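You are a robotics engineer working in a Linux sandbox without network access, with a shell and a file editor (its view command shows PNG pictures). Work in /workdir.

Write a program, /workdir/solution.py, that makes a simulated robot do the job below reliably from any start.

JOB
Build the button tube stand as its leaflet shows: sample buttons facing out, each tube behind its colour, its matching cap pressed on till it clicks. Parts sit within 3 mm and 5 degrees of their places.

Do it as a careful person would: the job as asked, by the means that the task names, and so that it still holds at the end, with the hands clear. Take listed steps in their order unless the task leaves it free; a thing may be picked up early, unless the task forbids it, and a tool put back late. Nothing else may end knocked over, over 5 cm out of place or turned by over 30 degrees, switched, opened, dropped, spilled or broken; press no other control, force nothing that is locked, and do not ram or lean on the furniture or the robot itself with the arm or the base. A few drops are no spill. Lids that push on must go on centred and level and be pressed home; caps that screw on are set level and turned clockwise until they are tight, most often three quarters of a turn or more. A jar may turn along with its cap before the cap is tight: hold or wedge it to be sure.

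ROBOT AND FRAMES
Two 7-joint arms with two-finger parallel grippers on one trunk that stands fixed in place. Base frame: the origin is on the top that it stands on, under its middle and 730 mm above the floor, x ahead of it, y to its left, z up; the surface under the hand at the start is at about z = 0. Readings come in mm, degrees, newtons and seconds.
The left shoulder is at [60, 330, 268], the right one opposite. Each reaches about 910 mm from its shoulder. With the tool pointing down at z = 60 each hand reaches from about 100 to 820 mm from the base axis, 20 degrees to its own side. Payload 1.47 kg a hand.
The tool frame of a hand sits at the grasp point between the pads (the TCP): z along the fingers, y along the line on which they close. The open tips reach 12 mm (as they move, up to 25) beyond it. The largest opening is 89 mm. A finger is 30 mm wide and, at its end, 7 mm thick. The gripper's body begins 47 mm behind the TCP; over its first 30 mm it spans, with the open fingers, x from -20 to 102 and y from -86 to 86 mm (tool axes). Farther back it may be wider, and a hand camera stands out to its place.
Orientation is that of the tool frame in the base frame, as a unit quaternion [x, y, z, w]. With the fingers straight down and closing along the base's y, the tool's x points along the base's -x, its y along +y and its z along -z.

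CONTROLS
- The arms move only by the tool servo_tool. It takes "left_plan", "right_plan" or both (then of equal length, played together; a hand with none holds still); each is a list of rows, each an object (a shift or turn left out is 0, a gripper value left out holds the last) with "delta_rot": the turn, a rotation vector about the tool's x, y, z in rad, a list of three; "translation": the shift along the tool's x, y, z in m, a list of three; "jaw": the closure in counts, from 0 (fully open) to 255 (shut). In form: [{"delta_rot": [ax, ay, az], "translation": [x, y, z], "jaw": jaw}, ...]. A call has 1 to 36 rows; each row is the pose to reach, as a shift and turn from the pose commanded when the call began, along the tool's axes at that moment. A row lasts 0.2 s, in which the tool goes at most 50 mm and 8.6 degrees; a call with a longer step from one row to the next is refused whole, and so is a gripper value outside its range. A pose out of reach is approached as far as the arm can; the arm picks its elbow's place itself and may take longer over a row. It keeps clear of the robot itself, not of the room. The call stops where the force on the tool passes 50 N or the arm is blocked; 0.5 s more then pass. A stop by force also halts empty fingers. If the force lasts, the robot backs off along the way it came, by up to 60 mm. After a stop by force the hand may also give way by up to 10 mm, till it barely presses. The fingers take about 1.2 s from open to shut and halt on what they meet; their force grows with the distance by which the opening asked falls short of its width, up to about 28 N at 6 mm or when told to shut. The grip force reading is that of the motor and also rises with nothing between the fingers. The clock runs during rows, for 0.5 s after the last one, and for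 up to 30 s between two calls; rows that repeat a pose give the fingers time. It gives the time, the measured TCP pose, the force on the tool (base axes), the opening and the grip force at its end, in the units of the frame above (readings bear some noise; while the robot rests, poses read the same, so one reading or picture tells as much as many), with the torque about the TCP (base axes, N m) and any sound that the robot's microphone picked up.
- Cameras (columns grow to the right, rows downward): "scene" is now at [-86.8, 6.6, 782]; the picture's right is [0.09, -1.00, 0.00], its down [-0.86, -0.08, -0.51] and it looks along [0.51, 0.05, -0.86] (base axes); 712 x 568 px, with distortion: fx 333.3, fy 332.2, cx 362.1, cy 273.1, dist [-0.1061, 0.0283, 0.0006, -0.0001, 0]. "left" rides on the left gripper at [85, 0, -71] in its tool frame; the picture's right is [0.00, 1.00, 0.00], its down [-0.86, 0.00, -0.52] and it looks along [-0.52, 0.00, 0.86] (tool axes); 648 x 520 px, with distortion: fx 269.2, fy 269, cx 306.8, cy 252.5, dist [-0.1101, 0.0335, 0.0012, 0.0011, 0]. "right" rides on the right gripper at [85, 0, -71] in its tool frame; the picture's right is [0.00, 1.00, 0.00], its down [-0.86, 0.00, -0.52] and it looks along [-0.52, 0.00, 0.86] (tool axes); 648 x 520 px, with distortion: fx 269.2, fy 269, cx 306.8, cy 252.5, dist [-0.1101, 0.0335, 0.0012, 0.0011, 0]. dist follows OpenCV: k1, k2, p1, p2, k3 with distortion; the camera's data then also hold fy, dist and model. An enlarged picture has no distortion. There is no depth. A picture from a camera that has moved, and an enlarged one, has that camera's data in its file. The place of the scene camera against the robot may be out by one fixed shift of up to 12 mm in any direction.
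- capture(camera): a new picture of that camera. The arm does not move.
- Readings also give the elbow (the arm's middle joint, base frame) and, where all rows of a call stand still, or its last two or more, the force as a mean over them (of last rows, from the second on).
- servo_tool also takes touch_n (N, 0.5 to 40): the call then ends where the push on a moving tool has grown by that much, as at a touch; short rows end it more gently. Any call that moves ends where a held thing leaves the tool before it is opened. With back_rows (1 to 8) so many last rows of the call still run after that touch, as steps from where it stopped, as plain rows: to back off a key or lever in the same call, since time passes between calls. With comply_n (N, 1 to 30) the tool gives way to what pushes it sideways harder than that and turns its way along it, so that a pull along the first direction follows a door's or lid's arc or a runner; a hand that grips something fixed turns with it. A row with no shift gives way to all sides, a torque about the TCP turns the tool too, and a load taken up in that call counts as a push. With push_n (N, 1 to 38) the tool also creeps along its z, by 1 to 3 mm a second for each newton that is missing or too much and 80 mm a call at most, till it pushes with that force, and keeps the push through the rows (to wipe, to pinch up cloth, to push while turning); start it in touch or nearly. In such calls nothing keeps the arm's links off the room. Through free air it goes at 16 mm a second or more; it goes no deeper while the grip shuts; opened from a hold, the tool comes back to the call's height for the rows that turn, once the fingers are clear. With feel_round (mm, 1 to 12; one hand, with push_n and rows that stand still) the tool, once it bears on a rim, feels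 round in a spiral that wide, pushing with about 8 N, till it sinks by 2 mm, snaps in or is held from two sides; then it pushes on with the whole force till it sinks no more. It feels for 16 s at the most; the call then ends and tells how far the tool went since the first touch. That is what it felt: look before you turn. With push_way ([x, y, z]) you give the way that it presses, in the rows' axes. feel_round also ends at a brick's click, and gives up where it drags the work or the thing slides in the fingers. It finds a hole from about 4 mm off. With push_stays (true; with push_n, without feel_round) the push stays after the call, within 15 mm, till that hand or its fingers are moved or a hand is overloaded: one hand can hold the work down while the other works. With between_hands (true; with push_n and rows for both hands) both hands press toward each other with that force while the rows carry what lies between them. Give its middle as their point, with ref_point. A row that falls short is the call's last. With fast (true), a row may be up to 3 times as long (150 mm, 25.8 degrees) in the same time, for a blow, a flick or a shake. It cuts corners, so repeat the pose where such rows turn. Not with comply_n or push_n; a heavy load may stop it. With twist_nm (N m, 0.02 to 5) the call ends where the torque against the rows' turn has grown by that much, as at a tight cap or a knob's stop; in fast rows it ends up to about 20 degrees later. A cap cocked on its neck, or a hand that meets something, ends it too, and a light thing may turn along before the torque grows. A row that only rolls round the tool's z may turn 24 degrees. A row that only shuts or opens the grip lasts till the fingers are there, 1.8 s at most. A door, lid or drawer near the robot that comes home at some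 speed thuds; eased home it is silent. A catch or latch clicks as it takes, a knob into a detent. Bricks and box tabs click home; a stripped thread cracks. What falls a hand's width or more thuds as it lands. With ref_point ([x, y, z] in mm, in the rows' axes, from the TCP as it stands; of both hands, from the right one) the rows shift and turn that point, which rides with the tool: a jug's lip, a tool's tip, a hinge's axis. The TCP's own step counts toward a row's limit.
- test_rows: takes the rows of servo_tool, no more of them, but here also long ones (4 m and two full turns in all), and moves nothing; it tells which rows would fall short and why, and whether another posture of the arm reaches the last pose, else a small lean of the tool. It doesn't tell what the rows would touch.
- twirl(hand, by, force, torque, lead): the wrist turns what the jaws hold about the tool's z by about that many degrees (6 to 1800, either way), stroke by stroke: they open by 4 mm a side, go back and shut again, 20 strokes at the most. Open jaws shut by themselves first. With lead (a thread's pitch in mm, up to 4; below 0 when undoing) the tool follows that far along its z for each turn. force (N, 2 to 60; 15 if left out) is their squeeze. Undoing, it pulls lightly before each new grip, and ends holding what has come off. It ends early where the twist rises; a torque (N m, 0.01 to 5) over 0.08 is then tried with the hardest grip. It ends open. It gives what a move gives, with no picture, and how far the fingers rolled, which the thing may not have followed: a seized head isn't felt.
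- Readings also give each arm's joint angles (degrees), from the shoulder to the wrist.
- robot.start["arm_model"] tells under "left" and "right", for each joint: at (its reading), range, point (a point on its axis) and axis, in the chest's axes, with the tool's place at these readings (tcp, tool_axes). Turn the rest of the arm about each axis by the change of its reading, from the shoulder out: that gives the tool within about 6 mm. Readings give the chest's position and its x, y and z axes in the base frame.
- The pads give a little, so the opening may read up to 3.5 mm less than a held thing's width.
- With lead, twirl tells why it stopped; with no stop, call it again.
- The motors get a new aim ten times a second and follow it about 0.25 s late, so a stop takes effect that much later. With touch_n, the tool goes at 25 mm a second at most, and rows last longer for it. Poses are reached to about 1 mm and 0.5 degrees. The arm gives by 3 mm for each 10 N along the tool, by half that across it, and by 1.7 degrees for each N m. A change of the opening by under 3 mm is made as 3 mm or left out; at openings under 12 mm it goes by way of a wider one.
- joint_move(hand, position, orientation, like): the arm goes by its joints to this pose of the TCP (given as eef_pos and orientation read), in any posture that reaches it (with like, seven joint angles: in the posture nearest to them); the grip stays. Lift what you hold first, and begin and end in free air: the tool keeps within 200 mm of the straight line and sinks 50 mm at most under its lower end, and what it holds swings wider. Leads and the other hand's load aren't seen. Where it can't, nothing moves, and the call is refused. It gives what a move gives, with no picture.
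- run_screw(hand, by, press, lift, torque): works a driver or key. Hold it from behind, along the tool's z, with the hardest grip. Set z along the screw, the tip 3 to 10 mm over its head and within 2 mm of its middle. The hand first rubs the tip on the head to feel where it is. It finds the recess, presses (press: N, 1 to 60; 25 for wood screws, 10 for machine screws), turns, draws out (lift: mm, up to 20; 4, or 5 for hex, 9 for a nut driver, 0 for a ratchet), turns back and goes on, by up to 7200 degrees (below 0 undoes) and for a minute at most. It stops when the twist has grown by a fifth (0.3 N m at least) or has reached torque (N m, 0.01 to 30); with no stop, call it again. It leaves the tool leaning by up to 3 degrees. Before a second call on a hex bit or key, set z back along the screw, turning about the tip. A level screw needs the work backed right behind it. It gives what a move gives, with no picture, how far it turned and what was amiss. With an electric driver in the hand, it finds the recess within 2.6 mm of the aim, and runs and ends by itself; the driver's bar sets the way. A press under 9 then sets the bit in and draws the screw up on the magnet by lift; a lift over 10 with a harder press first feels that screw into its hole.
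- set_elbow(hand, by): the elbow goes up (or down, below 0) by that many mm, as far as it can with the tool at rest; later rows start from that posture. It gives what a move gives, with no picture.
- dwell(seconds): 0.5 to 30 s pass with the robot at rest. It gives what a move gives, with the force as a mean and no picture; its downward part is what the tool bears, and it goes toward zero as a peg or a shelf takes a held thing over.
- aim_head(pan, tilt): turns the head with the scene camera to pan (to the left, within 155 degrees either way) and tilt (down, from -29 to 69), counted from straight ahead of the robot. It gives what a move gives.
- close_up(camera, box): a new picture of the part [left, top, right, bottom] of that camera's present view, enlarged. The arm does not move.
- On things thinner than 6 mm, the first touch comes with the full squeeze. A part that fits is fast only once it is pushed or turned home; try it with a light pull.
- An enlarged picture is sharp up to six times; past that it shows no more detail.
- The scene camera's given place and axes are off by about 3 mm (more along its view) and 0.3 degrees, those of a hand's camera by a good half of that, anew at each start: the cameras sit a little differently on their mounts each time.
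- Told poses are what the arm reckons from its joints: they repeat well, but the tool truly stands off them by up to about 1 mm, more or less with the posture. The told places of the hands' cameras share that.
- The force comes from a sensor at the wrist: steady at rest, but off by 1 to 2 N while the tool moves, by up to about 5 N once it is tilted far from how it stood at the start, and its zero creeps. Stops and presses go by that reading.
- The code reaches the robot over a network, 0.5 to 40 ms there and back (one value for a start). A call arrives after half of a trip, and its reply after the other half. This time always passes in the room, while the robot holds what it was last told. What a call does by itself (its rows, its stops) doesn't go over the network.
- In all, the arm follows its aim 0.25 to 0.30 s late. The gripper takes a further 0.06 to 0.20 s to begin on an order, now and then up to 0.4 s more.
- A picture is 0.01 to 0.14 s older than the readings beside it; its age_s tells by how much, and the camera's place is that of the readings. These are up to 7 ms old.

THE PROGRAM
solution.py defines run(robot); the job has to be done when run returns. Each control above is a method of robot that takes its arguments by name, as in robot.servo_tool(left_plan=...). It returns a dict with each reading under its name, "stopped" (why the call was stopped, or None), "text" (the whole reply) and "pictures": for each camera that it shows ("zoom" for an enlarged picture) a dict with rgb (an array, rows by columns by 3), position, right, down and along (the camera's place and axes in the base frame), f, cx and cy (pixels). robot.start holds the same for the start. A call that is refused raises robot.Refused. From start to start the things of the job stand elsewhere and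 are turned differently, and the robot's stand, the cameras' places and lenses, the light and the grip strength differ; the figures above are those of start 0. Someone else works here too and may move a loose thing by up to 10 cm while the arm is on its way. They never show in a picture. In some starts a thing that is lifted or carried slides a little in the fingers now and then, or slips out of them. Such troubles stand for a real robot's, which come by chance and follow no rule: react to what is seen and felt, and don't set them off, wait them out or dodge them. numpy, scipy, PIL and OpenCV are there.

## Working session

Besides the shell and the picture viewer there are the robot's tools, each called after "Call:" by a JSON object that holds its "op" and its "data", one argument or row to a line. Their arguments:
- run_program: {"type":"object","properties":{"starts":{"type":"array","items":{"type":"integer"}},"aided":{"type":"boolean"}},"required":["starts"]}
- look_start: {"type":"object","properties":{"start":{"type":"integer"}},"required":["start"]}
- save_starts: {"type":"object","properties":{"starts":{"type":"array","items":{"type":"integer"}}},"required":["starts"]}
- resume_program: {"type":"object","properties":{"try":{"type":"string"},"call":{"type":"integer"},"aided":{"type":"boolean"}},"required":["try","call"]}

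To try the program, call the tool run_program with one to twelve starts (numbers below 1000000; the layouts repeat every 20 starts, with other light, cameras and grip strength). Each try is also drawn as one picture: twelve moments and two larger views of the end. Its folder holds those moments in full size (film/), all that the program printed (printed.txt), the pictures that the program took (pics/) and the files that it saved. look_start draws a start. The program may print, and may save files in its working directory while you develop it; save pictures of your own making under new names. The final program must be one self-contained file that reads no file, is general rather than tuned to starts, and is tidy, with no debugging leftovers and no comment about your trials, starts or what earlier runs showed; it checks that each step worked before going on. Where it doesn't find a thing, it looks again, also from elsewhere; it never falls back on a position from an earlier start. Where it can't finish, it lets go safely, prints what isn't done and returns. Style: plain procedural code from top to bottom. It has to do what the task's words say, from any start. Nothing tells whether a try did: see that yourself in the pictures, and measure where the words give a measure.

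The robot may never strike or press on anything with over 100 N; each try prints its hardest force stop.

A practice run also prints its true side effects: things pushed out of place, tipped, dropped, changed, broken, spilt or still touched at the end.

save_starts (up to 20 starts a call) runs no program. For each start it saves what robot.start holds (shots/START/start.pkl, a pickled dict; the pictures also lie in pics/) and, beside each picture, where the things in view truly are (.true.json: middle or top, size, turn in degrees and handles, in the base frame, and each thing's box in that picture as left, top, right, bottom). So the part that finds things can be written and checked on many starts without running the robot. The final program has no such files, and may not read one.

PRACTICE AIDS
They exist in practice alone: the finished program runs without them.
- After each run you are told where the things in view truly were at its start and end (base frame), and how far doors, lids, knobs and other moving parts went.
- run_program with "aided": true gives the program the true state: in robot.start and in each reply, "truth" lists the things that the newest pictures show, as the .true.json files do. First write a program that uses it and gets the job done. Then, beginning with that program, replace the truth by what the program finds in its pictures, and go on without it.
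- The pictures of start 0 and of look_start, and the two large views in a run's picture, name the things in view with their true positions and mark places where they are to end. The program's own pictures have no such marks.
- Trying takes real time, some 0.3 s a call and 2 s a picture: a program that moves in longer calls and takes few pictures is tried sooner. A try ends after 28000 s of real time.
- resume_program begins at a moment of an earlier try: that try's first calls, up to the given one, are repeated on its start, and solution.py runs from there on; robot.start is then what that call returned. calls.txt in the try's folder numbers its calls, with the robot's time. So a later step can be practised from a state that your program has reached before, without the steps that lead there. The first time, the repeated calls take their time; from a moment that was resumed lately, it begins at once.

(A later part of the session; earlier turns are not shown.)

Call:
{"op": "run_program", "data": {
  "starts": [43,44,45,46,47,48,49,50,51,52,53,54],
  "aided": true
}}

```text
start 43: the program ran to its end; ended at 561 s after 331 calls; force stops 0; side effects: none; picture: runs/036_start43/film.png
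truly, at the start (base frame, mm): holed plate middle [355.0, 0.0, 26.0], turned -90.0 degrees; sample strip middle [438.0, 0.0, 31.0], turned -90.0 degrees; end piece middle [220.0, 245.0, 45.0], turned -90.0 degrees; end piece middle [220.0, -245.0, 45.0], turned -90.0 degrees; orange button tube middle [365.0, 295.0, 54.0], turned -90.0 degrees; pink button tube middle [300.0, 225.0, 54.0], turned -90.0 degrees; purple button tube middle [430.0, 295.0, 54.0], turned -90.0 degrees; blue button tube middle [300.0, 365.0, 54.0], turned -90.0 degrees; teal button tube middle [365.0, 365.0, 54.0], turned -90.0 degrees; white button tube middle [300.0, 295.0, 54.0], turned -90.0 degrees; black button tube middle [365.0, 225.0, 54.0], turned -90.0 degrees; orange tube cap middle [300.0, -295.0, 19.0], turned -90.0 degrees; pink tube cap middle [365.0, -365.0, 19.0], turned -90.0 degrees; purple tube cap middle [365.0, -225.0, 19.0], turned -90.0 degrees; blue tube cap middle [430.0, -295.0, 19.0], turned -90.0 degrees; teal tube cap middle [286.0, -207.0, 19.0], turned -18.0 degrees
truly, at the end (base frame, mm): holed plate middle [255.0, -6.0, 78.0], turned -89.0 degrees; sample strip middle [206.0, -7.0, 41.0], turned -89.0 degrees; end piece middle [252.0, 147.0, 56.0], turned -89.0 degrees; end piece middle [257.0, -159.0, 56.0], turned -89.0 degrees; orange button tube middle [253.0, 114.0, 64.0], turned -98.0 degrees; pink button tube middle [254.0, 74.0, 64.0], turned -92.0 degrees; purple button tube middle [254.0, 34.0, 64.0], turned -97.0 degrees; blue button tube middle [254.0, -6.0, 64.0], turned -102.0 degrees; teal button tube middle [256.0, -46.0, 64.0], turned -100.0 degrees; white button tube middle [256.0, -86.0, 64.0], turned -98.0 degrees; black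 button tube middle [257.0, -125.0, 64.0], turned -100.0 degrees; orange tube cap middle [253.0, 114.0, 107.0], turned -99.0 degrees; pink tube cap middle [254.0, 74.0, 107.0], turned -100.0 degrees; purple tube cap middle [254.0, 34.0, 107.0], turned -93.0 degrees; blue tube cap middle [254.0, -6.0, 107.0], turned -96.0 degrees; teal tube cap middle [256.0, -46.0, 107.0], turned -40.0 degrees
The stand is built.

start 44: the program ran to its end; ended at 551 s after 322 calls; force stops 0; side effects: none; picture: runs/036_start44/film.png
truly, at the start (base frame, mm): holed plate middle [355.0, 0.0, 26.0], turned -90.0 degrees; sample strip middle [438.0, 0.0, 31.0], turned -90.0 degrees; end piece middle [220.0, 245.0, 45.0], turned -90.0 degrees; end piece middle [220.0, -245.0, 45.0], turned -90.0 degrees; orange button tube middle [365.0, 295.0, 54.0], turned -90.0 degrees; pink button tube middle [300.0, 225.0, 54.0], turned -90.0 degrees; purple button tube middle [430.0, 295.0, 54.0], turned -90.0 degrees; blue button tube middle [300.0, 365.0, 54.0], turned -90.0 degrees; teal button tube middle [365.0, 365.0, 54.0], turned -90.0 degrees; white button tube middle [300.0, 295.0, 54.0], turned -90.0 degrees; black button tube middle [365.0, 225.0, 54.0], turned -90.0 degrees; orange tube cap middle [300.0, -295.0, 19.0], turned -90.0 degrees; pink tube cap middle [365.0, -365.0, 19.0], turned -90.0 degrees; purple tube cap middle [365.0, -211.0, 19.0], turned 109.0 degrees; blue tube cap middle [430.0, -295.0, 19.0], turned -90.0 degrees; teal tube cap middle [300.0, -225.0, 19.0], turned -90.0 degrees
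truly, at the end (base frame, mm): holed plate middle [253.0, -4.0, 78.0], turned -90.0 degrees; sample strip middle [205.0, -5.0, 41.0], turned -90.0 degrees; end piece middle [253.0, 149.0, 56.0], turned -90.0 degrees; end piece middle [254.0, -157.0, 56.0], turned -90.0 degrees; orange button tube middle [252.0, 115.0, 64.0], turned -92.0 degrees; pink button tube middle [253.0, 75.0, 64.0], turned -101.0 degrees; purple button tube middle [252.0, 36.0, 64.0], turned -96.0 degrees; blue button tube middle [254.0, -4.0, 64.0], turned -102.0 degrees; teal button tube middle [253.0, -45.0, 64.0], turned -105.0 degrees; white button tube middle [253.0, -85.0, 64.0], turned -95.0 degrees; black button tube middle [254.0, -125.0, 64.0], turned -93.0 degrees; orange tube cap middle [252.0, 115.0, 107.0], turned -101.0 degrees; pink tube cap middle [253.0, 75.0, 107.0], turned -77.0 degrees; purple tube cap middle [252.0, 36.0, 107.0], turned 92.0 degrees; blue tube cap middle [254.0, -4.0, 107.0], turned -96.0 degrees; teal tube cap middle [253.0, -45.0, 107.0], turned -102.0 degrees
The stand is built.

start 45: the program ran to its end; ended at 547 s after 342 calls; force stops 0; side effects: none; picture: runs/036_start45/film.png
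truly, at the start (base frame, mm): holed plate middle [405.0, 50.0, 26.0], turned -90.0 degrees; sample strip middle [488.0, 50.0, 31.0], turned -90.0 degrees; end piece middle [270.0, 295.0, 45.0], turned -90.0 degrees; end piece middle [270.0, -195.0, 45.0], turned -90.0 degrees; orange button tube middle [415.0, 345.0, 54.0], turned -90.0 degrees; pink button tube middle [350.0, 275.0, 54.0], turned -90.0 degrees; purple button tube middle [480.0, 345.0, 54.0], turned -90.0 degrees; blue button tube middle [350.0, 415.0, 54.0], turned -90.0 degrees; teal button tube middle [415.0, 415.0, 54.0], turned -90.0 degrees; white button tube middle [350.0, 345.0, 54.0], turned -90.0 degrees; black button tube middle [415.0, 275.0, 54.0], turned -90.0 degrees; orange tube cap middle [364.0, -242.0, 19.0], turned -116.0 degrees; pink tube cap middle [415.0, -315.0, 19.0], turned -90.0 degrees; purple tube cap middle [415.0, -175.0, 19.0], turned -90.0 degrees; blue tube cap middle [470.0, -234.0, 19.0], turned 103.0 degrees; teal tube cap middle [350.0, -175.0, 19.0], turned -90.0 degrees
truly, at the end (base frame, mm): holed plate middle [303.0, 46.0, 78.0], turned -90.0 degrees; sample strip middle [254.0, 45.0, 41.0], turned -90.0 degrees; end piece middle [302.0, 199.0, 56.0], turned -90.0 degrees; end piece middle [304.0, -107.0, 56.0], turned -90.0 degrees; orange button tube middle [302.0, 165.0, 64.0], turned -88.0 degrees; pink button tube middle [303.0, 125.0, 64.0], turned -95.0 degrees; purple button tube middle [303.0, 85.0, 64.0], turned -90.0 degrees; blue button tube middle [303.0, 45.0, 64.0], turned -98.0 degrees; teal button tube middle [303.0, 5.0, 64.0], turned -90.0 degrees; white button tube middle [303.0, -35.0, 64.0], turned -103.0 degrees; black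 button tube middle [304.0, -75.0, 64.0], turned -99.0 degrees; orange tube cap middle [302.0, 165.0, 107.0], turned -174.0 degrees; pink tube cap middle [303.0, 125.0, 107.0], turned -151.0 degrees; purple tube cap middle [303.0, 85.0, 107.0], turned -94.0 degrees; blue tube cap middle [303.0, 45.0, 107.0], turned 94.0 degrees; teal tube cap middle [303.0, 5.0, 107.0], turned -95.0 degrees
The stand is built.

start 46: the program ran to its end; ended at 561 s after 340 calls; force stops 0; side effects: none; picture: runs/036_start46/film.png
truly, at the start (base frame, mm): holed plate middle [405.0, -200.0, 26.0], turned -90.0 degrees; sample strip middle [488.0, -200.0, 31.0], turned -90.0 degrees; end piece middle [270.0, 45.0, 45.0], turned -90.0 degrees; end piece middle [270.0, -445.0, 45.0], turned -90.0 degrees; orange button tube middle [415.0, 95.0, 54.0], turned -90.0 degrees; pink button tube middle [350.0, 25.0, 54.0], turned -90.0 degrees; purple button tube middle [480.0, 95.0, 54.0], turned -90.0 degrees; blue button tube middle [350.0, 165.0, 54.0], turned -90.0 degrees; teal button tube middle [415.0, 165.0, 54.0], turned -90.0 degrees; white button tube middle [350.0, 95.0, 54.0], turned -90.0 degrees; black button tube middle [415.0, 25.0, 54.0], turned -90.0 degrees; orange tube cap middle [350.0, -495.0, 19.0], turned -90.0 degrees; pink tube cap middle [415.0, -565.0, 19.0], turned -90.0 degrees; purple tube cap middle [415.0, -425.0, 19.0], turned -90.0 degrees; blue tube cap middle [470.0, -484.0, 19.0], turned -49.0 degrees; teal tube cap middle [350.0, -425.0, 19.0], turned -90.0 degrees
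truly, at the end (base frame, mm): holed plate middle [303.0, -205.0, 78.0], turned -90.0 degrees; sample strip middle [254.0, -206.0, 41.0], turned -90.0 degrees; end piece middle [303.0, -52.0, 56.0], turned -90.0 degrees; end piece middle [303.0, -358.0, 56.0], turned -90.0 degrees; orange button tube middle [302.0, -86.0, 64.0], turned -97.0 degrees; pink button tube middle [303.0, -125.0, 64.0], turned -102.0 degrees; purple button tube middle [303.0, -166.0, 64.0], turned -92.0 degrees; blue button tube middle [303.0, -205.0, 64.0], turned -102.0 degrees; teal button tube middle [303.0, -245.0, 64.0], turned -105.0 degrees; white button tube middle [302.0, -285.0, 64.0], turned -102.0 degrees; black button tube middle [303.0, -325.0, 64.0], turned -104.0 degrees; orange tube cap middle [303.0, -86.0, 107.0], turned -103.0 degrees; pink tube cap middle [303.0, -125.0, 107.0], turned -91.0 degrees; purple tube cap middle [303.0, -166.0, 107.0], turned -104.0 degrees; blue tube cap middle [303.0, -205.0, 107.0], turned -116.0 degrees; teal tube cap middle [303.0, -245.0, 107.0], turned -100.0 degrees
The sample strip slipped out
The stand is built.

start 47: the program ran to its end; ended at 669 s after 384 calls; force stops 0; side effects: none; picture: runs/036_start47/film.png
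truly, at the start (base frame, mm): holed plate middle [405.0, -150.0, 26.0], turned -90.0 degrees; sample strip middle [488.0, -150.0, 31.0], turned -90.0 degrees; end piece middle [270.0, 95.0, 45.0], turned -90.0 degrees; end piece middle [270.0, -395.0, 45.0], turned -90.0 degrees; orange button tube middle [415.0, 145.0, 54.0], turned -90.0 degrees; pink button tube middle [350.0, 75.0, 54.0], turned -90.0 degrees; purple button tube middle [480.0, 145.0, 54.0], turned -90.0 degrees; blue button tube middle [350.0, 215.0, 54.0], turned -90.0 degrees; teal button tube middle [402.0, 219.0, 54.0], turned 44.0 degrees; white button tube middle [350.0, 145.0, 54.0], turned -90.0 degrees; black button tube middle [415.0, 75.0, 54.0], turned -90.0 degrees; orange tube cap middle [350.0, -445.0, 19.0], turned -90.0 degrees; pink tube cap middle [415.0, -515.0, 19.0], turned -90.0 degrees; purple tube cap middle [415.0, -375.0, 19.0], turned -90.0 degrees; blue tube cap middle [480.0, -445.0, 19.0], turned -90.0 degrees; teal tube cap middle [350.0, -375.0, 19.0], turned -90.0 degrees
truly, at the end (base frame, mm): holed plate middle [304.0, -153.0, 78.0], turned -89.0 degrees; sample strip middle [255.0, -155.0, 41.0], turned -89.0 degrees; end piece middle [302.0, -1.0, 56.0], turned -89.0 degrees; end piece middle [306.0, -307.0, 56.0], turned -89.0 degrees; orange button tube middle [303.0, -34.0, 64.0], turned -90.0 degrees; pink button tube middle [304.0, -74.0, 64.0], turned -94.0 degrees; purple button tube middle [303.0, -113.0, 64.0], turned -91.0 degrees; blue button tube middle [304.0, -155.0, 64.0], turned -146.0 degrees; teal button tube middle [305.0, -195.0, 64.0], turned 170.0 degrees; white button tube middle [304.0, -234.0, 64.0], turned -101.0 degrees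; black button tube middle [306.0, -274.0, 64.0], turned -90.0 degrees; orange tube cap middle [303.0, -34.0, 107.0], turned -78.0 degrees; pink tube cap middle [304.0, -74.0, 107.0], turned -96.0 degrees; purple tube cap middle [303.0, -113.0, 107.0], turned -100.0 degrees; blue tube cap middle [304.0, -155.0, 107.0], turned -102.0 degrees; teal tube cap middle [305.0, -194.0, 107.0], turned -103.0 degrees
The teal tube slipped out
The stand is built.

start 48: the program ran to its end; ended at 526 s after 318 calls; force stops 0; side effects: none; picture: runs/036_start48/film.png
truly, at the start (base frame, mm): holed plate middle [355.0, 0.0, 26.0], turned -90.0 degrees; sample strip middle [438.0, 0.0, 31.0], turned -90.0 degrees; end piece middle [220.0, 245.0, 45.0], turned -90.0 degrees; end piece middle [220.0, -245.0, 45.0], turned -90.0 degrees; orange button tube middle [365.0, 295.0, 54.0], turned -90.0 degrees; pink button tube middle [300.0, 225.0, 54.0], turned -90.0 degrees; purple button tube middle [430.0, 295.0, 54.0], turned -90.0 degrees; blue button tube middle [309.0, 371.0, 54.0], turned -36.0 degrees; teal button tube middle [365.0, 365.0, 54.0], turned -90.0 degrees; white button tube middle [300.0, 295.0, 54.0], turned -90.0 degrees; black button tube middle [365.0, 225.0, 54.0], turned -90.0 degrees; orange tube cap middle [300.0, -295.0, 19.0], turned -90.0 degrees; pink tube cap middle [382.0, -350.0, 19.0], turned 99.0 degrees; purple tube cap middle [365.0, -225.0, 19.0], turned -90.0 degrees; blue tube cap middle [448.0, -278.0, 19.0], turned 62.0 degrees; teal tube cap middle [300.0, -225.0, 19.0], turned -90.0 degrees
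truly, at the end (base frame, mm): holed plate middle [255.0, -5.0, 78.0], turned -90.0 degrees; sample strip middle [207.0, -6.0, 41.0], turned -90.0 degrees; end piece middle [254.0, 148.0, 56.0], turned -90.0 degrees; end piece middle [255.0, -158.0, 56.0], turned -90.0 degrees; orange button tube middle [254.0, 115.0, 64.0], turned -95.0 degrees; pink button tube middle [255.0, 75.0, 64.0], turned -95.0 degrees; purple button tube middle [255.0, 35.0, 64.0], turned -98.0 degrees; blue button tube middle [255.0, -5.0, 64.0], turned -82.0 degrees; teal button tube middle [255.0, -45.0, 64.0], turned -94.0 degrees; white button tube middle [255.0, -86.0, 64.0], turned -102.0 degrees; black button tube middle [255.0, -125.0, 64.0], turned -96.0 degrees; orange tube cap middle [254.0, 115.0, 107.0], turned -101.0 degrees; pink tube cap middle [255.0, 75.0, 107.0], turned 92.0 degrees; purple tube cap middle [255.0, 35.0, 107.0], turned -102.0 degrees; blue tube cap middle [255.0, -5.0, 107.0], turned 59.0 degrees; teal tube cap middle [255.0, -45.0, 107.0], turned -102.0 degrees
The stand is built.

start 49: the program ran to its end; ended at 521 s after 316 calls; force stops 0; side effects: none; picture: runs/036_start49/film.png
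truly, at the start (base frame, mm): holed plate middle [355.0, 0.0, 26.0], turned -90.0 degrees; sample strip middle [438.0, 0.0, 31.0], turned -90.0 degrees; end piece middle [220.0, 245.0, 45.0], turned -90.0 degrees; end piece middle [220.0, -245.0, 45.0], turned -90.0 degrees; orange button tube middle [365.0, 295.0, 54.0], turned -90.0 degrees; pink button tube middle [300.0, 225.0, 54.0], turned -90.0 degrees; purple button tube middle [430.0, 295.0, 54.0], turned -90.0 degrees; blue button tube middle [300.0, 365.0, 54.0], turned -90.0 degrees; teal button tube middle [365.0, 365.0, 54.0], turned -90.0 degrees; white button tube middle [300.0, 295.0, 54.0], turned -90.0 degrees; black button tube middle [365.0, 225.0, 54.0], turned -90.0 degrees; orange tube cap middle [300.0, -295.0, 19.0], turned -90.0 degrees; pink tube cap middle [365.0, -365.0, 19.0], turned -90.0 degrees; purple tube cap middle [365.0, -225.0, 19.0], turned -90.0 degrees; blue tube cap middle [447.0, -299.0, 19.0], turned -86.0 degrees; teal tube cap middle [300.0, -225.0, 19.0], turned -90.0 degrees
truly, at the end (base frame, mm): holed plate middle [251.0, -4.0, 78.0], turned -90.0 degrees; sample strip middle [203.0, -5.0, 41.0], turned -90.0 degrees; end piece middle [251.0, 148.0, 56.0], turned -90.0 degrees; end piece middle [251.0, -158.0, 56.0], turned -90.0 degrees; orange button tube middle [251.0, 115.0, 64.0], turned -94.0 degrees; pink button tube middle [250.0, 75.0, 64.0], turned -100.0 degrees; purple button tube middle [251.0, 35.0, 64.0], turned -96.0 degrees; blue button tube middle [251.0, -4.0, 64.0], turned -97.0 degrees; teal button tube middle [251.0, -45.0, 64.0], turned -100.0 degrees; white button tube middle [251.0, -85.0, 64.0], turned -94.0 degrees; black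 button tube middle [250.0, -125.0, 64.0], turned -104.0 degrees; orange tube cap middle [251.0, 115.0, 107.0], turned -158.0 degrees; pink tube cap middle [250.0, 75.0, 107.0], turned -103.0 degrees; purple tube cap middle [251.0, 35.0, 107.0], turned -101.0 degrees; blue tube cap middle [251.0, -4.0, 107.0], turned -91.0 degrees; teal tube cap middle [251.0, -45.0, 107.0], turned -95.0 degrees
The stand is built.

start 50: the program ran to its end; ended at 510 s after 314 calls; force stops 0; side effects: none; picture: runs/036_start50/film.png
truly, at the start (base frame, mm): holed plate middle [405.0, -100.0, 26.0], turned -90.0 degrees; sample strip middle [488.0, -100.0, 31.0], turned -90.0 degrees; end piece middle [270.0, 145.0, 45.0], turned -90.0 degrees; end piece middle [270.0, -345.0, 45.0], turned -90.0 degrees; orange button tube middle [415.0, 195.0, 54.0], turned -90.0 degrees; pink button tube middle [350.0, 125.0, 54.0], turned -90.0 degrees; purple button tube middle [480.0, 195.0, 54.0], turned -90.0 degrees; blue button tube middle [350.0, 265.0, 54.0], turned -90.0 degrees; teal button tube middle [415.0, 265.0, 54.0], turned -90.0 degrees; white button tube middle [350.0, 195.0, 54.0], turned -90.0 degrees; black button tube middle [415.0, 125.0, 54.0], turned -90.0 degrees; orange tube cap middle [359.0, -390.0, 19.0], turned -33.0 degrees; pink tube cap middle [415.0, -465.0, 19.0], turned -90.0 degrees; purple tube cap middle [415.0, -325.0, 19.0], turned -90.0 degrees; blue tube cap middle [480.0, -395.0, 19.0], turned -90.0 degrees; teal tube cap middle [350.0, -325.0, 19.0], turned -90.0 degrees
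truly, at the end (base frame, mm): holed plate middle [304.0, -104.0, 78.0], turned -90.0 degrees; sample strip middle [255.0, -105.0, 41.0], turned -90.0 degrees; end piece middle [302.0, 49.0, 56.0], turned -90.0 degrees; end piece middle [304.0, -257.0, 56.0], turned -90.0 degrees; orange button tube middle [303.0, 16.0, 64.0], turned -97.0 degrees; pink button tube middle [303.0, -25.0, 64.0], turned -95.0 degrees; purple button tube middle [303.0, -65.0, 64.0], turned -98.0 degrees; blue button tube middle [304.0, -105.0, 64.0], turned -102.0 degrees; teal button tube middle [304.0, -144.0, 64.0], turned -102.0 degrees; white button tube middle [304.0, -185.0, 64.0], turned -101.0 degrees; black button tube middle [304.0, -224.0, 64.0], turned -96.0 degrees; orange tube cap middle [303.0, 16.0, 107.0], turned -77.0 degrees; pink tube cap middle [303.0, -24.0, 107.0], turned -103.0 degrees; purple tube cap middle [303.0, -65.0, 107.0], turned -101.0 degrees; blue tube cap middle [304.0, -105.0, 107.0], turned -100.0 degrees; teal tube cap middle [304.0, -144.0, 107.0], turned -96.0 degrees
The stand is built.

start 51: the program ran to its end; ended at 520 s after 315 calls; force stops 0; side effects: none; picture: runs/036_start51/film.png
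truly, at the start (base frame, mm): holed plate middle [405.0, -200.0, 26.0], turned -90.0 degrees; sample strip middle [488.0, -200.0, 31.0], turned -90.0 degrees; end piece middle [270.0, 45.0, 45.0], turned -90.0 degrees; end piece middle [270.0, -445.0, 45.0], turned -90.0 degrees; orange button tube middle [415.0, 95.0, 54.0], turned -90.0 degrees; pink button tube middle [350.0, 25.0, 54.0], turned -90.0 degrees; purple button tube middle [480.0, 95.0, 54.0], turned -90.0 degrees; blue button tube middle [350.0, 165.0, 54.0], turned -90.0 degrees; teal button tube middle [415.0, 165.0, 54.0], turned -90.0 degrees; white button tube middle [350.0, 95.0, 54.0], turned -90.0 degrees; black button tube middle [415.0, 25.0, 54.0], turned -90.0 degrees; orange tube cap middle [350.0, -495.0, 19.0], turned -90.0 degrees; pink tube cap middle [431.0, -575.0, 19.0], turned 59.0 degrees; purple tube cap middle [415.0, -425.0, 19.0], turned -90.0 degrees; blue tube cap middle [480.0, -495.0, 19.0], turned -90.0 degrees; teal tube cap middle [350.0, -425.0, 19.0], turned -90.0 degrees
truly, at the end (base frame, mm): holed plate middle [303.0, -204.0, 78.0], turned -90.0 degrees; sample strip middle [254.0, -205.0, 41.0], turned -90.0 degrees; end piece middle [302.0, -51.0, 56.0], turned -90.0 degrees; end piece middle [303.0, -357.0, 56.0], turned -90.0 degrees; orange button tube middle [302.0, -85.0, 64.0], turned -103.0 degrees; pink button tube middle [303.0, -125.0, 64.0], turned -95.0 degrees; purple button tube middle [303.0, -164.0, 64.0], turned -102.0 degrees; blue button tube middle [303.0, -204.0, 64.0], turned -101.0 degrees; teal button tube middle [303.0, -244.0, 64.0], turned -96.0 degrees; white button tube middle [303.0, -284.0, 64.0], turned -101.0 degrees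; black button tube middle [303.0, -324.0, 64.0], turned -95.0 degrees; orange tube cap middle [302.0, -85.0, 107.0], turned -102.0 degrees; pink tube cap middle [303.0, -125.0, 107.0], turned 50.0 degrees; purple tube cap middle [303.0, -164.0, 107.0], turned -102.0 degrees; blue tube cap middle [303.0, -204.0, 107.0], turned -158.0 degrees; teal tube cap middle [303.0, -244.0, 107.0], turned -93.0 degrees
The stand is built.

start 52: the program ran to its end; ended at 502 s after 311 calls; force stops 0; side effects: none; picture: runs/036_start52/film.png
truly, at the start (base frame, mm): holed plate middle [405.0, -200.0, 26.0], turned -90.0 degrees; sample strip middle [488.0, -200.0, 31.0], turned -90.0 degrees; end piece middle [270.0, 45.0, 45.0], turned -90.0 degrees; end piece middle [270.0, -445.0, 45.0], turned -90.0 degrees; orange button tube middle [415.0, 95.0, 54.0], turned -90.0 degrees; pink button tube middle [350.0, 25.0, 54.0], turned -90.0 degrees; purple button tube middle [480.0, 95.0, 54.0], turned -90.0 degrees; blue button tube middle [350.0, 165.0, 54.0], turned -90.0 degrees; teal button tube middle [415.0, 165.0, 54.0], turned -90.0 degrees; white button tube middle [350.0, 95.0, 54.0], turned -90.0 degrees; black button tube middle [415.0, 25.0, 54.0], turned -90.0 degrees; orange tube cap middle [350.0, -495.0, 19.0], turned -90.0 degrees; pink tube cap middle [415.0, -565.0, 19.0], turned -90.0 degrees; purple tube cap middle [401.0, -430.0, 19.0], turned -167.0 degrees; blue tube cap middle [480.0, -495.0, 19.0], turned -90.0 degrees; teal tube cap middle [345.0, -411.0, 19.0], turned -99.0 degrees
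truly, at the end (base frame, mm): holed plate middle [302.0, -204.0, 78.0], turned -90.0 degrees; sample strip middle [253.0, -205.0, 41.0], turned -90.0 degrees; end piece middle [303.0, -52.0, 56.0], turned -90.0 degrees; end piece middle [301.0, -358.0, 56.0], turned -90.0 degrees; orange button tube middle [303.0, -85.0, 64.0], turned -93.0 degrees; pink button tube middle [302.0, -125.0, 64.0], turned -97.0 degrees; purple button tube middle [302.0, -165.0, 64.0], turned -98.0 degrees; blue button tube middle [302.0, -204.0, 64.0], turned -99.0 degrees; teal button tube middle [302.0, -245.0, 64.0], turned -102.0 degrees; white button tube middle [301.0, -284.0, 64.0], turned -90.0 degrees; black button tube middle [301.0, -324.0, 64.0], turned -105.0 degrees; orange tube cap middle [303.0, -85.0, 107.0], turned -102.0 degrees; pink tube cap middle [302.0, -125.0, 107.0], turned -95.0 degrees; purple tube cap middle [302.0, -165.0, 107.0], turned 167.0 degrees; blue tube cap middle [302.0, -204.0, 107.0], turned -99.0 degrees; teal tube cap middle [302.0, -245.0, 107.0], turned -108.0 degrees
The stand is built.

start 53: the program ran to its end; ended at 1301 s after 533 calls; force stops 0; side effects: rack strip is still touched; picture: runs/036_start53/film.png
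truly, at the start (base frame, mm): holed plate middle [355.0, 0.0, 26.0], turned -90.0 degrees; sample strip middle [438.0, 0.0, 31.0], turned -90.0 degrees; end piece middle [220.0, 245.0, 45.0], turned -90.0 degrees; end piece middle [220.0, -245.0, 45.0], turned -90.0 degrees; orange button tube middle [365.0, 295.0, 54.0], turned -90.0 degrees; pink button tube middle [300.0, 225.0, 54.0], turned -90.0 degrees; purple button tube middle [430.0, 295.0, 54.0], turned -90.0 degrees; blue button tube middle [300.0, 365.0, 54.0], turned -90.0 degrees; teal button tube middle [365.0, 365.0, 54.0], turned -90.0 degrees; white button tube middle [300.0, 295.0, 54.0], turned -90.0 degrees; black button tube middle [365.0, 225.0, 54.0], turned -90.0 degrees; orange tube cap middle [300.0, -295.0, 19.0], turned -90.0 degrees; pink tube cap middle [365.0, -365.0, 19.0], turned -90.0 degrees; purple tube cap middle [374.0, -242.0, 19.0], turned 166.0 degrees; blue tube cap middle [439.0, -284.0, 19.0], turned -36.0 degrees; teal tube cap middle [300.0, -225.0, 19.0], turned -90.0 degrees
truly, at the end (base frame, mm): holed plate middle [273.0, -10.0, 87.0], turned -91.0 degrees; sample strip middle [438.0, 1.0, 31.0], turned -90.0 degrees; end piece middle [274.0, 141.0, 57.0], turned -93.0 degrees; end piece middle [252.0, -165.0, 55.0], turned 88.0 degrees; orange button tube middle [365.0, 295.0, 54.0], turned -90.0 degrees; pink button tube middle [300.0, 225.0, 54.0], turned -90.0 degrees; purple button tube middle [430.0, 295.0, 54.0], turned -90.0 degrees; blue button tube middle [300.0, 365.0, 54.0], turned -90.0 degrees; teal button tube middle [365.0, 365.0, 54.0], turned -90.0 degrees; white button tube middle [300.0, 295.0, 54.0], turned -90.0 degrees; black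 button tube middle [365.0, 225.0, 54.0], turned -90.0 degrees; orange tube cap middle [300.0, -295.0, 19.0], turned -90.0 degrees; pink tube cap middle [365.0, -365.0, 19.0], turned -90.0 degrees; purple tube cap middle [374.0, -242.0, 19.0], turned 166.0 degrees; blue tube cap middle [439.0, -284.0, 19.0], turned -36.0 degrees; teal tube cap middle [300.0, -225.0, 19.0], turned -90.0 degrees
The end piece slipped out
The holed plate slipped out
CRASH })
    ~~~~~~~^^^^^^^^^^^^^^^^^^^^^^^^^^^^^^^^^^^^^^^^^^^^^^^^^^^^^^^^^^^^^^^^^^^^^^^
  File "solution.py", line 1448, in command
    if job.now['clock']>_D.get('cap',1300): raise SystemError('time cap')
                                            ^^^^^^^^^^^^^^^^^^^^^^^^^^^^^
SystemError: time cap

start 54: the program ran to its end; ended at 519 s after 318 calls; force stops 0; side effects: none; picture: runs/036_start54/film.png
truly, at the start (base frame, mm): holed plate middle [355.0, 0.0, 26.0], turned -90.0 degrees; sample strip middle [438.0, 0.0, 31.0], turned -90.0 degrees; end piece middle [220.0, 245.0, 45.0], turned -90.0 degrees; end piece middle [220.0, -245.0, 45.0], turned -90.0 degrees; orange button tube middle [365.0, 295.0, 54.0], turned -90.0 degrees; pink button tube middle [300.0, 225.0, 54.0], turned -90.0 degrees; purple button tube middle [430.0, 295.0, 54.0], turned -90.0 degrees; blue button tube middle [312.0, 365.0, 54.0], turned 165.0 degrees; teal button tube middle [380.0, 384.0, 54.0], turned -56.0 degrees; white button tube middle [300.0, 295.0, 54.0], turned -90.0 degrees; black button tube middle [365.0, 225.0, 54.0], turned -90.0 degrees; orange tube cap middle [300.0, -295.0, 19.0], turned -90.0 degrees; pink tube cap middle [365.0, -365.0, 19.0], turned -90.0 degrees; purple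 tube cap middle [365.0, -225.0, 19.0], turned -90.0 degrees; blue tube cap middle [430.0, -295.0, 19.0], turned -90.0 degrees; teal tube cap middle [300.0, -225.0, 19.0], turned -90.0 degrees
truly, at the end (base frame, mm): holed plate middle [253.0, -4.0, 78.0], turned -90.0 degrees; sample strip middle [204.0, -5.0, 41.0], turned -90.0 degrees; end piece middle [252.0, 149.0, 56.0], turned -90.0 degrees; end piece middle [253.0, -157.0, 56.0], turned -90.0 degrees; orange button tube middle [252.0, 115.0, 64.0], turned -93.0 degrees; pink button tube middle [252.0, 76.0, 64.0], turned -95.0 degrees; purple button tube middle [252.0, 36.0, 64.0], turned -96.0 degrees; blue button tube middle [252.0, -4.0, 64.0], turned 150.0 degrees; teal button tube middle [252.0, -44.0, 64.0], turned -68.0 degrees; white button tube middle [253.0, -85.0, 64.0], turned -98.0 degrees; black button tube middle [253.0, -124.0, 64.0], turned -96.0 degrees; orange tube cap middle [252.0, 115.0, 107.0], turned -89.0 degrees; pink tube cap middle [252.0, 76.0, 107.0], turned -100.0 degrees; purple tube cap middle [252.0, 36.0, 107.0], turned -97.0 degrees; blue tube cap middle [252.0, -4.0, 107.0], turned -134.0 degrees; teal tube cap middle [252.0, -44.0, 107.0], turned -96.0 degrees
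The stand is built.
```

```bash
cd /workdir; python dev/lg.py runs/036_start*
```

```text
#### runs/036_start43
white tube: RIM x S0.36@[255,-85,64] e[0,0,0] t0.3/0 INSEAT
#### runs/036_start44
orange tube: RIM OK
#### runs/036_start45
blue cap: notrack:cap PICKFAIL S0.75@[476,-140,19] e[0,0,0] t0.0/0 S0.77@[476,-140,19] e[0,0,0] t0.0/0 OK
#### runs/036_start46
end piece: RIM OK
sample strip: SLIP x S0.69@[485,-198,31] e[-3,2,0] t0.0/8 OK
#### runs/036_start47
black tube: RIM OK
teal tube: SLIP x S0.61@[466,-155,23] e[-1,1,0] t90.0/90 S0.64@[467,-156,23] e[0,0,0] t90.0/90 HO:True HO:True <<REFUSd>> OK
#### runs/036_start48
#### runs/036_start49
black cap: RIM OK
#### runs/036_start50
#### runs/036_start51
#### runs/036_start52
#### runs/036_start53
end piece: SLIP x S0.44@[169,-244,42] e[-1,1,2] t37.5/134 RIM x S0.58@[252,-151,59] e[-3,1,4] t0.8/180 RIM x S0.58@[250,-153,59] e[-2,1,4] t1.0/180 RIM OK
holed plate: RIM x S0.73@[255,-4,86] e[-2,0,-1] t3.4/3 RIM x S0.72@[257,-4,86] e[-2,1,-1] t3.4/3 RIM x S0.72@[260,-6,86] e[-2,0,-1] t3.4/3 RIM x S0.75@[265,-7,86] e[-2,1,-1] t3.2/3 RIM x S0.74@[265,-9,86] e[-2,1,-1] t3.2/3 RIM x S0.73@[263,-10,86] e[-2,0,-1] t3.3/3 SLIP x S0.41@[260,-11,80] e[-5,1,-7] t0.7/3 INSEAT
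sample strip: notrack:plate x S1.07@[440,1,31] e[0,1,0] t0.5/0 RIM LOWERFAIL RIM LOWERFAIL x S1.03@[438,3,33] e[-2,1,2] t0.8/0 RIM LOWERFAIL RIM LOWERFAIL x notrack:plate S0.50@[249,-11,21] e? tNone S0.98@[438,2,33] e[-2,0,2] t0.6/0 notrack:plate x notrack:plate S0.48@[249,-11,21] e? tNone S0.97@[438,2,33] e[-2,1,2] t0.8/0 notrack:plate x <<CRASH:>>
#### runs/036_start54
```

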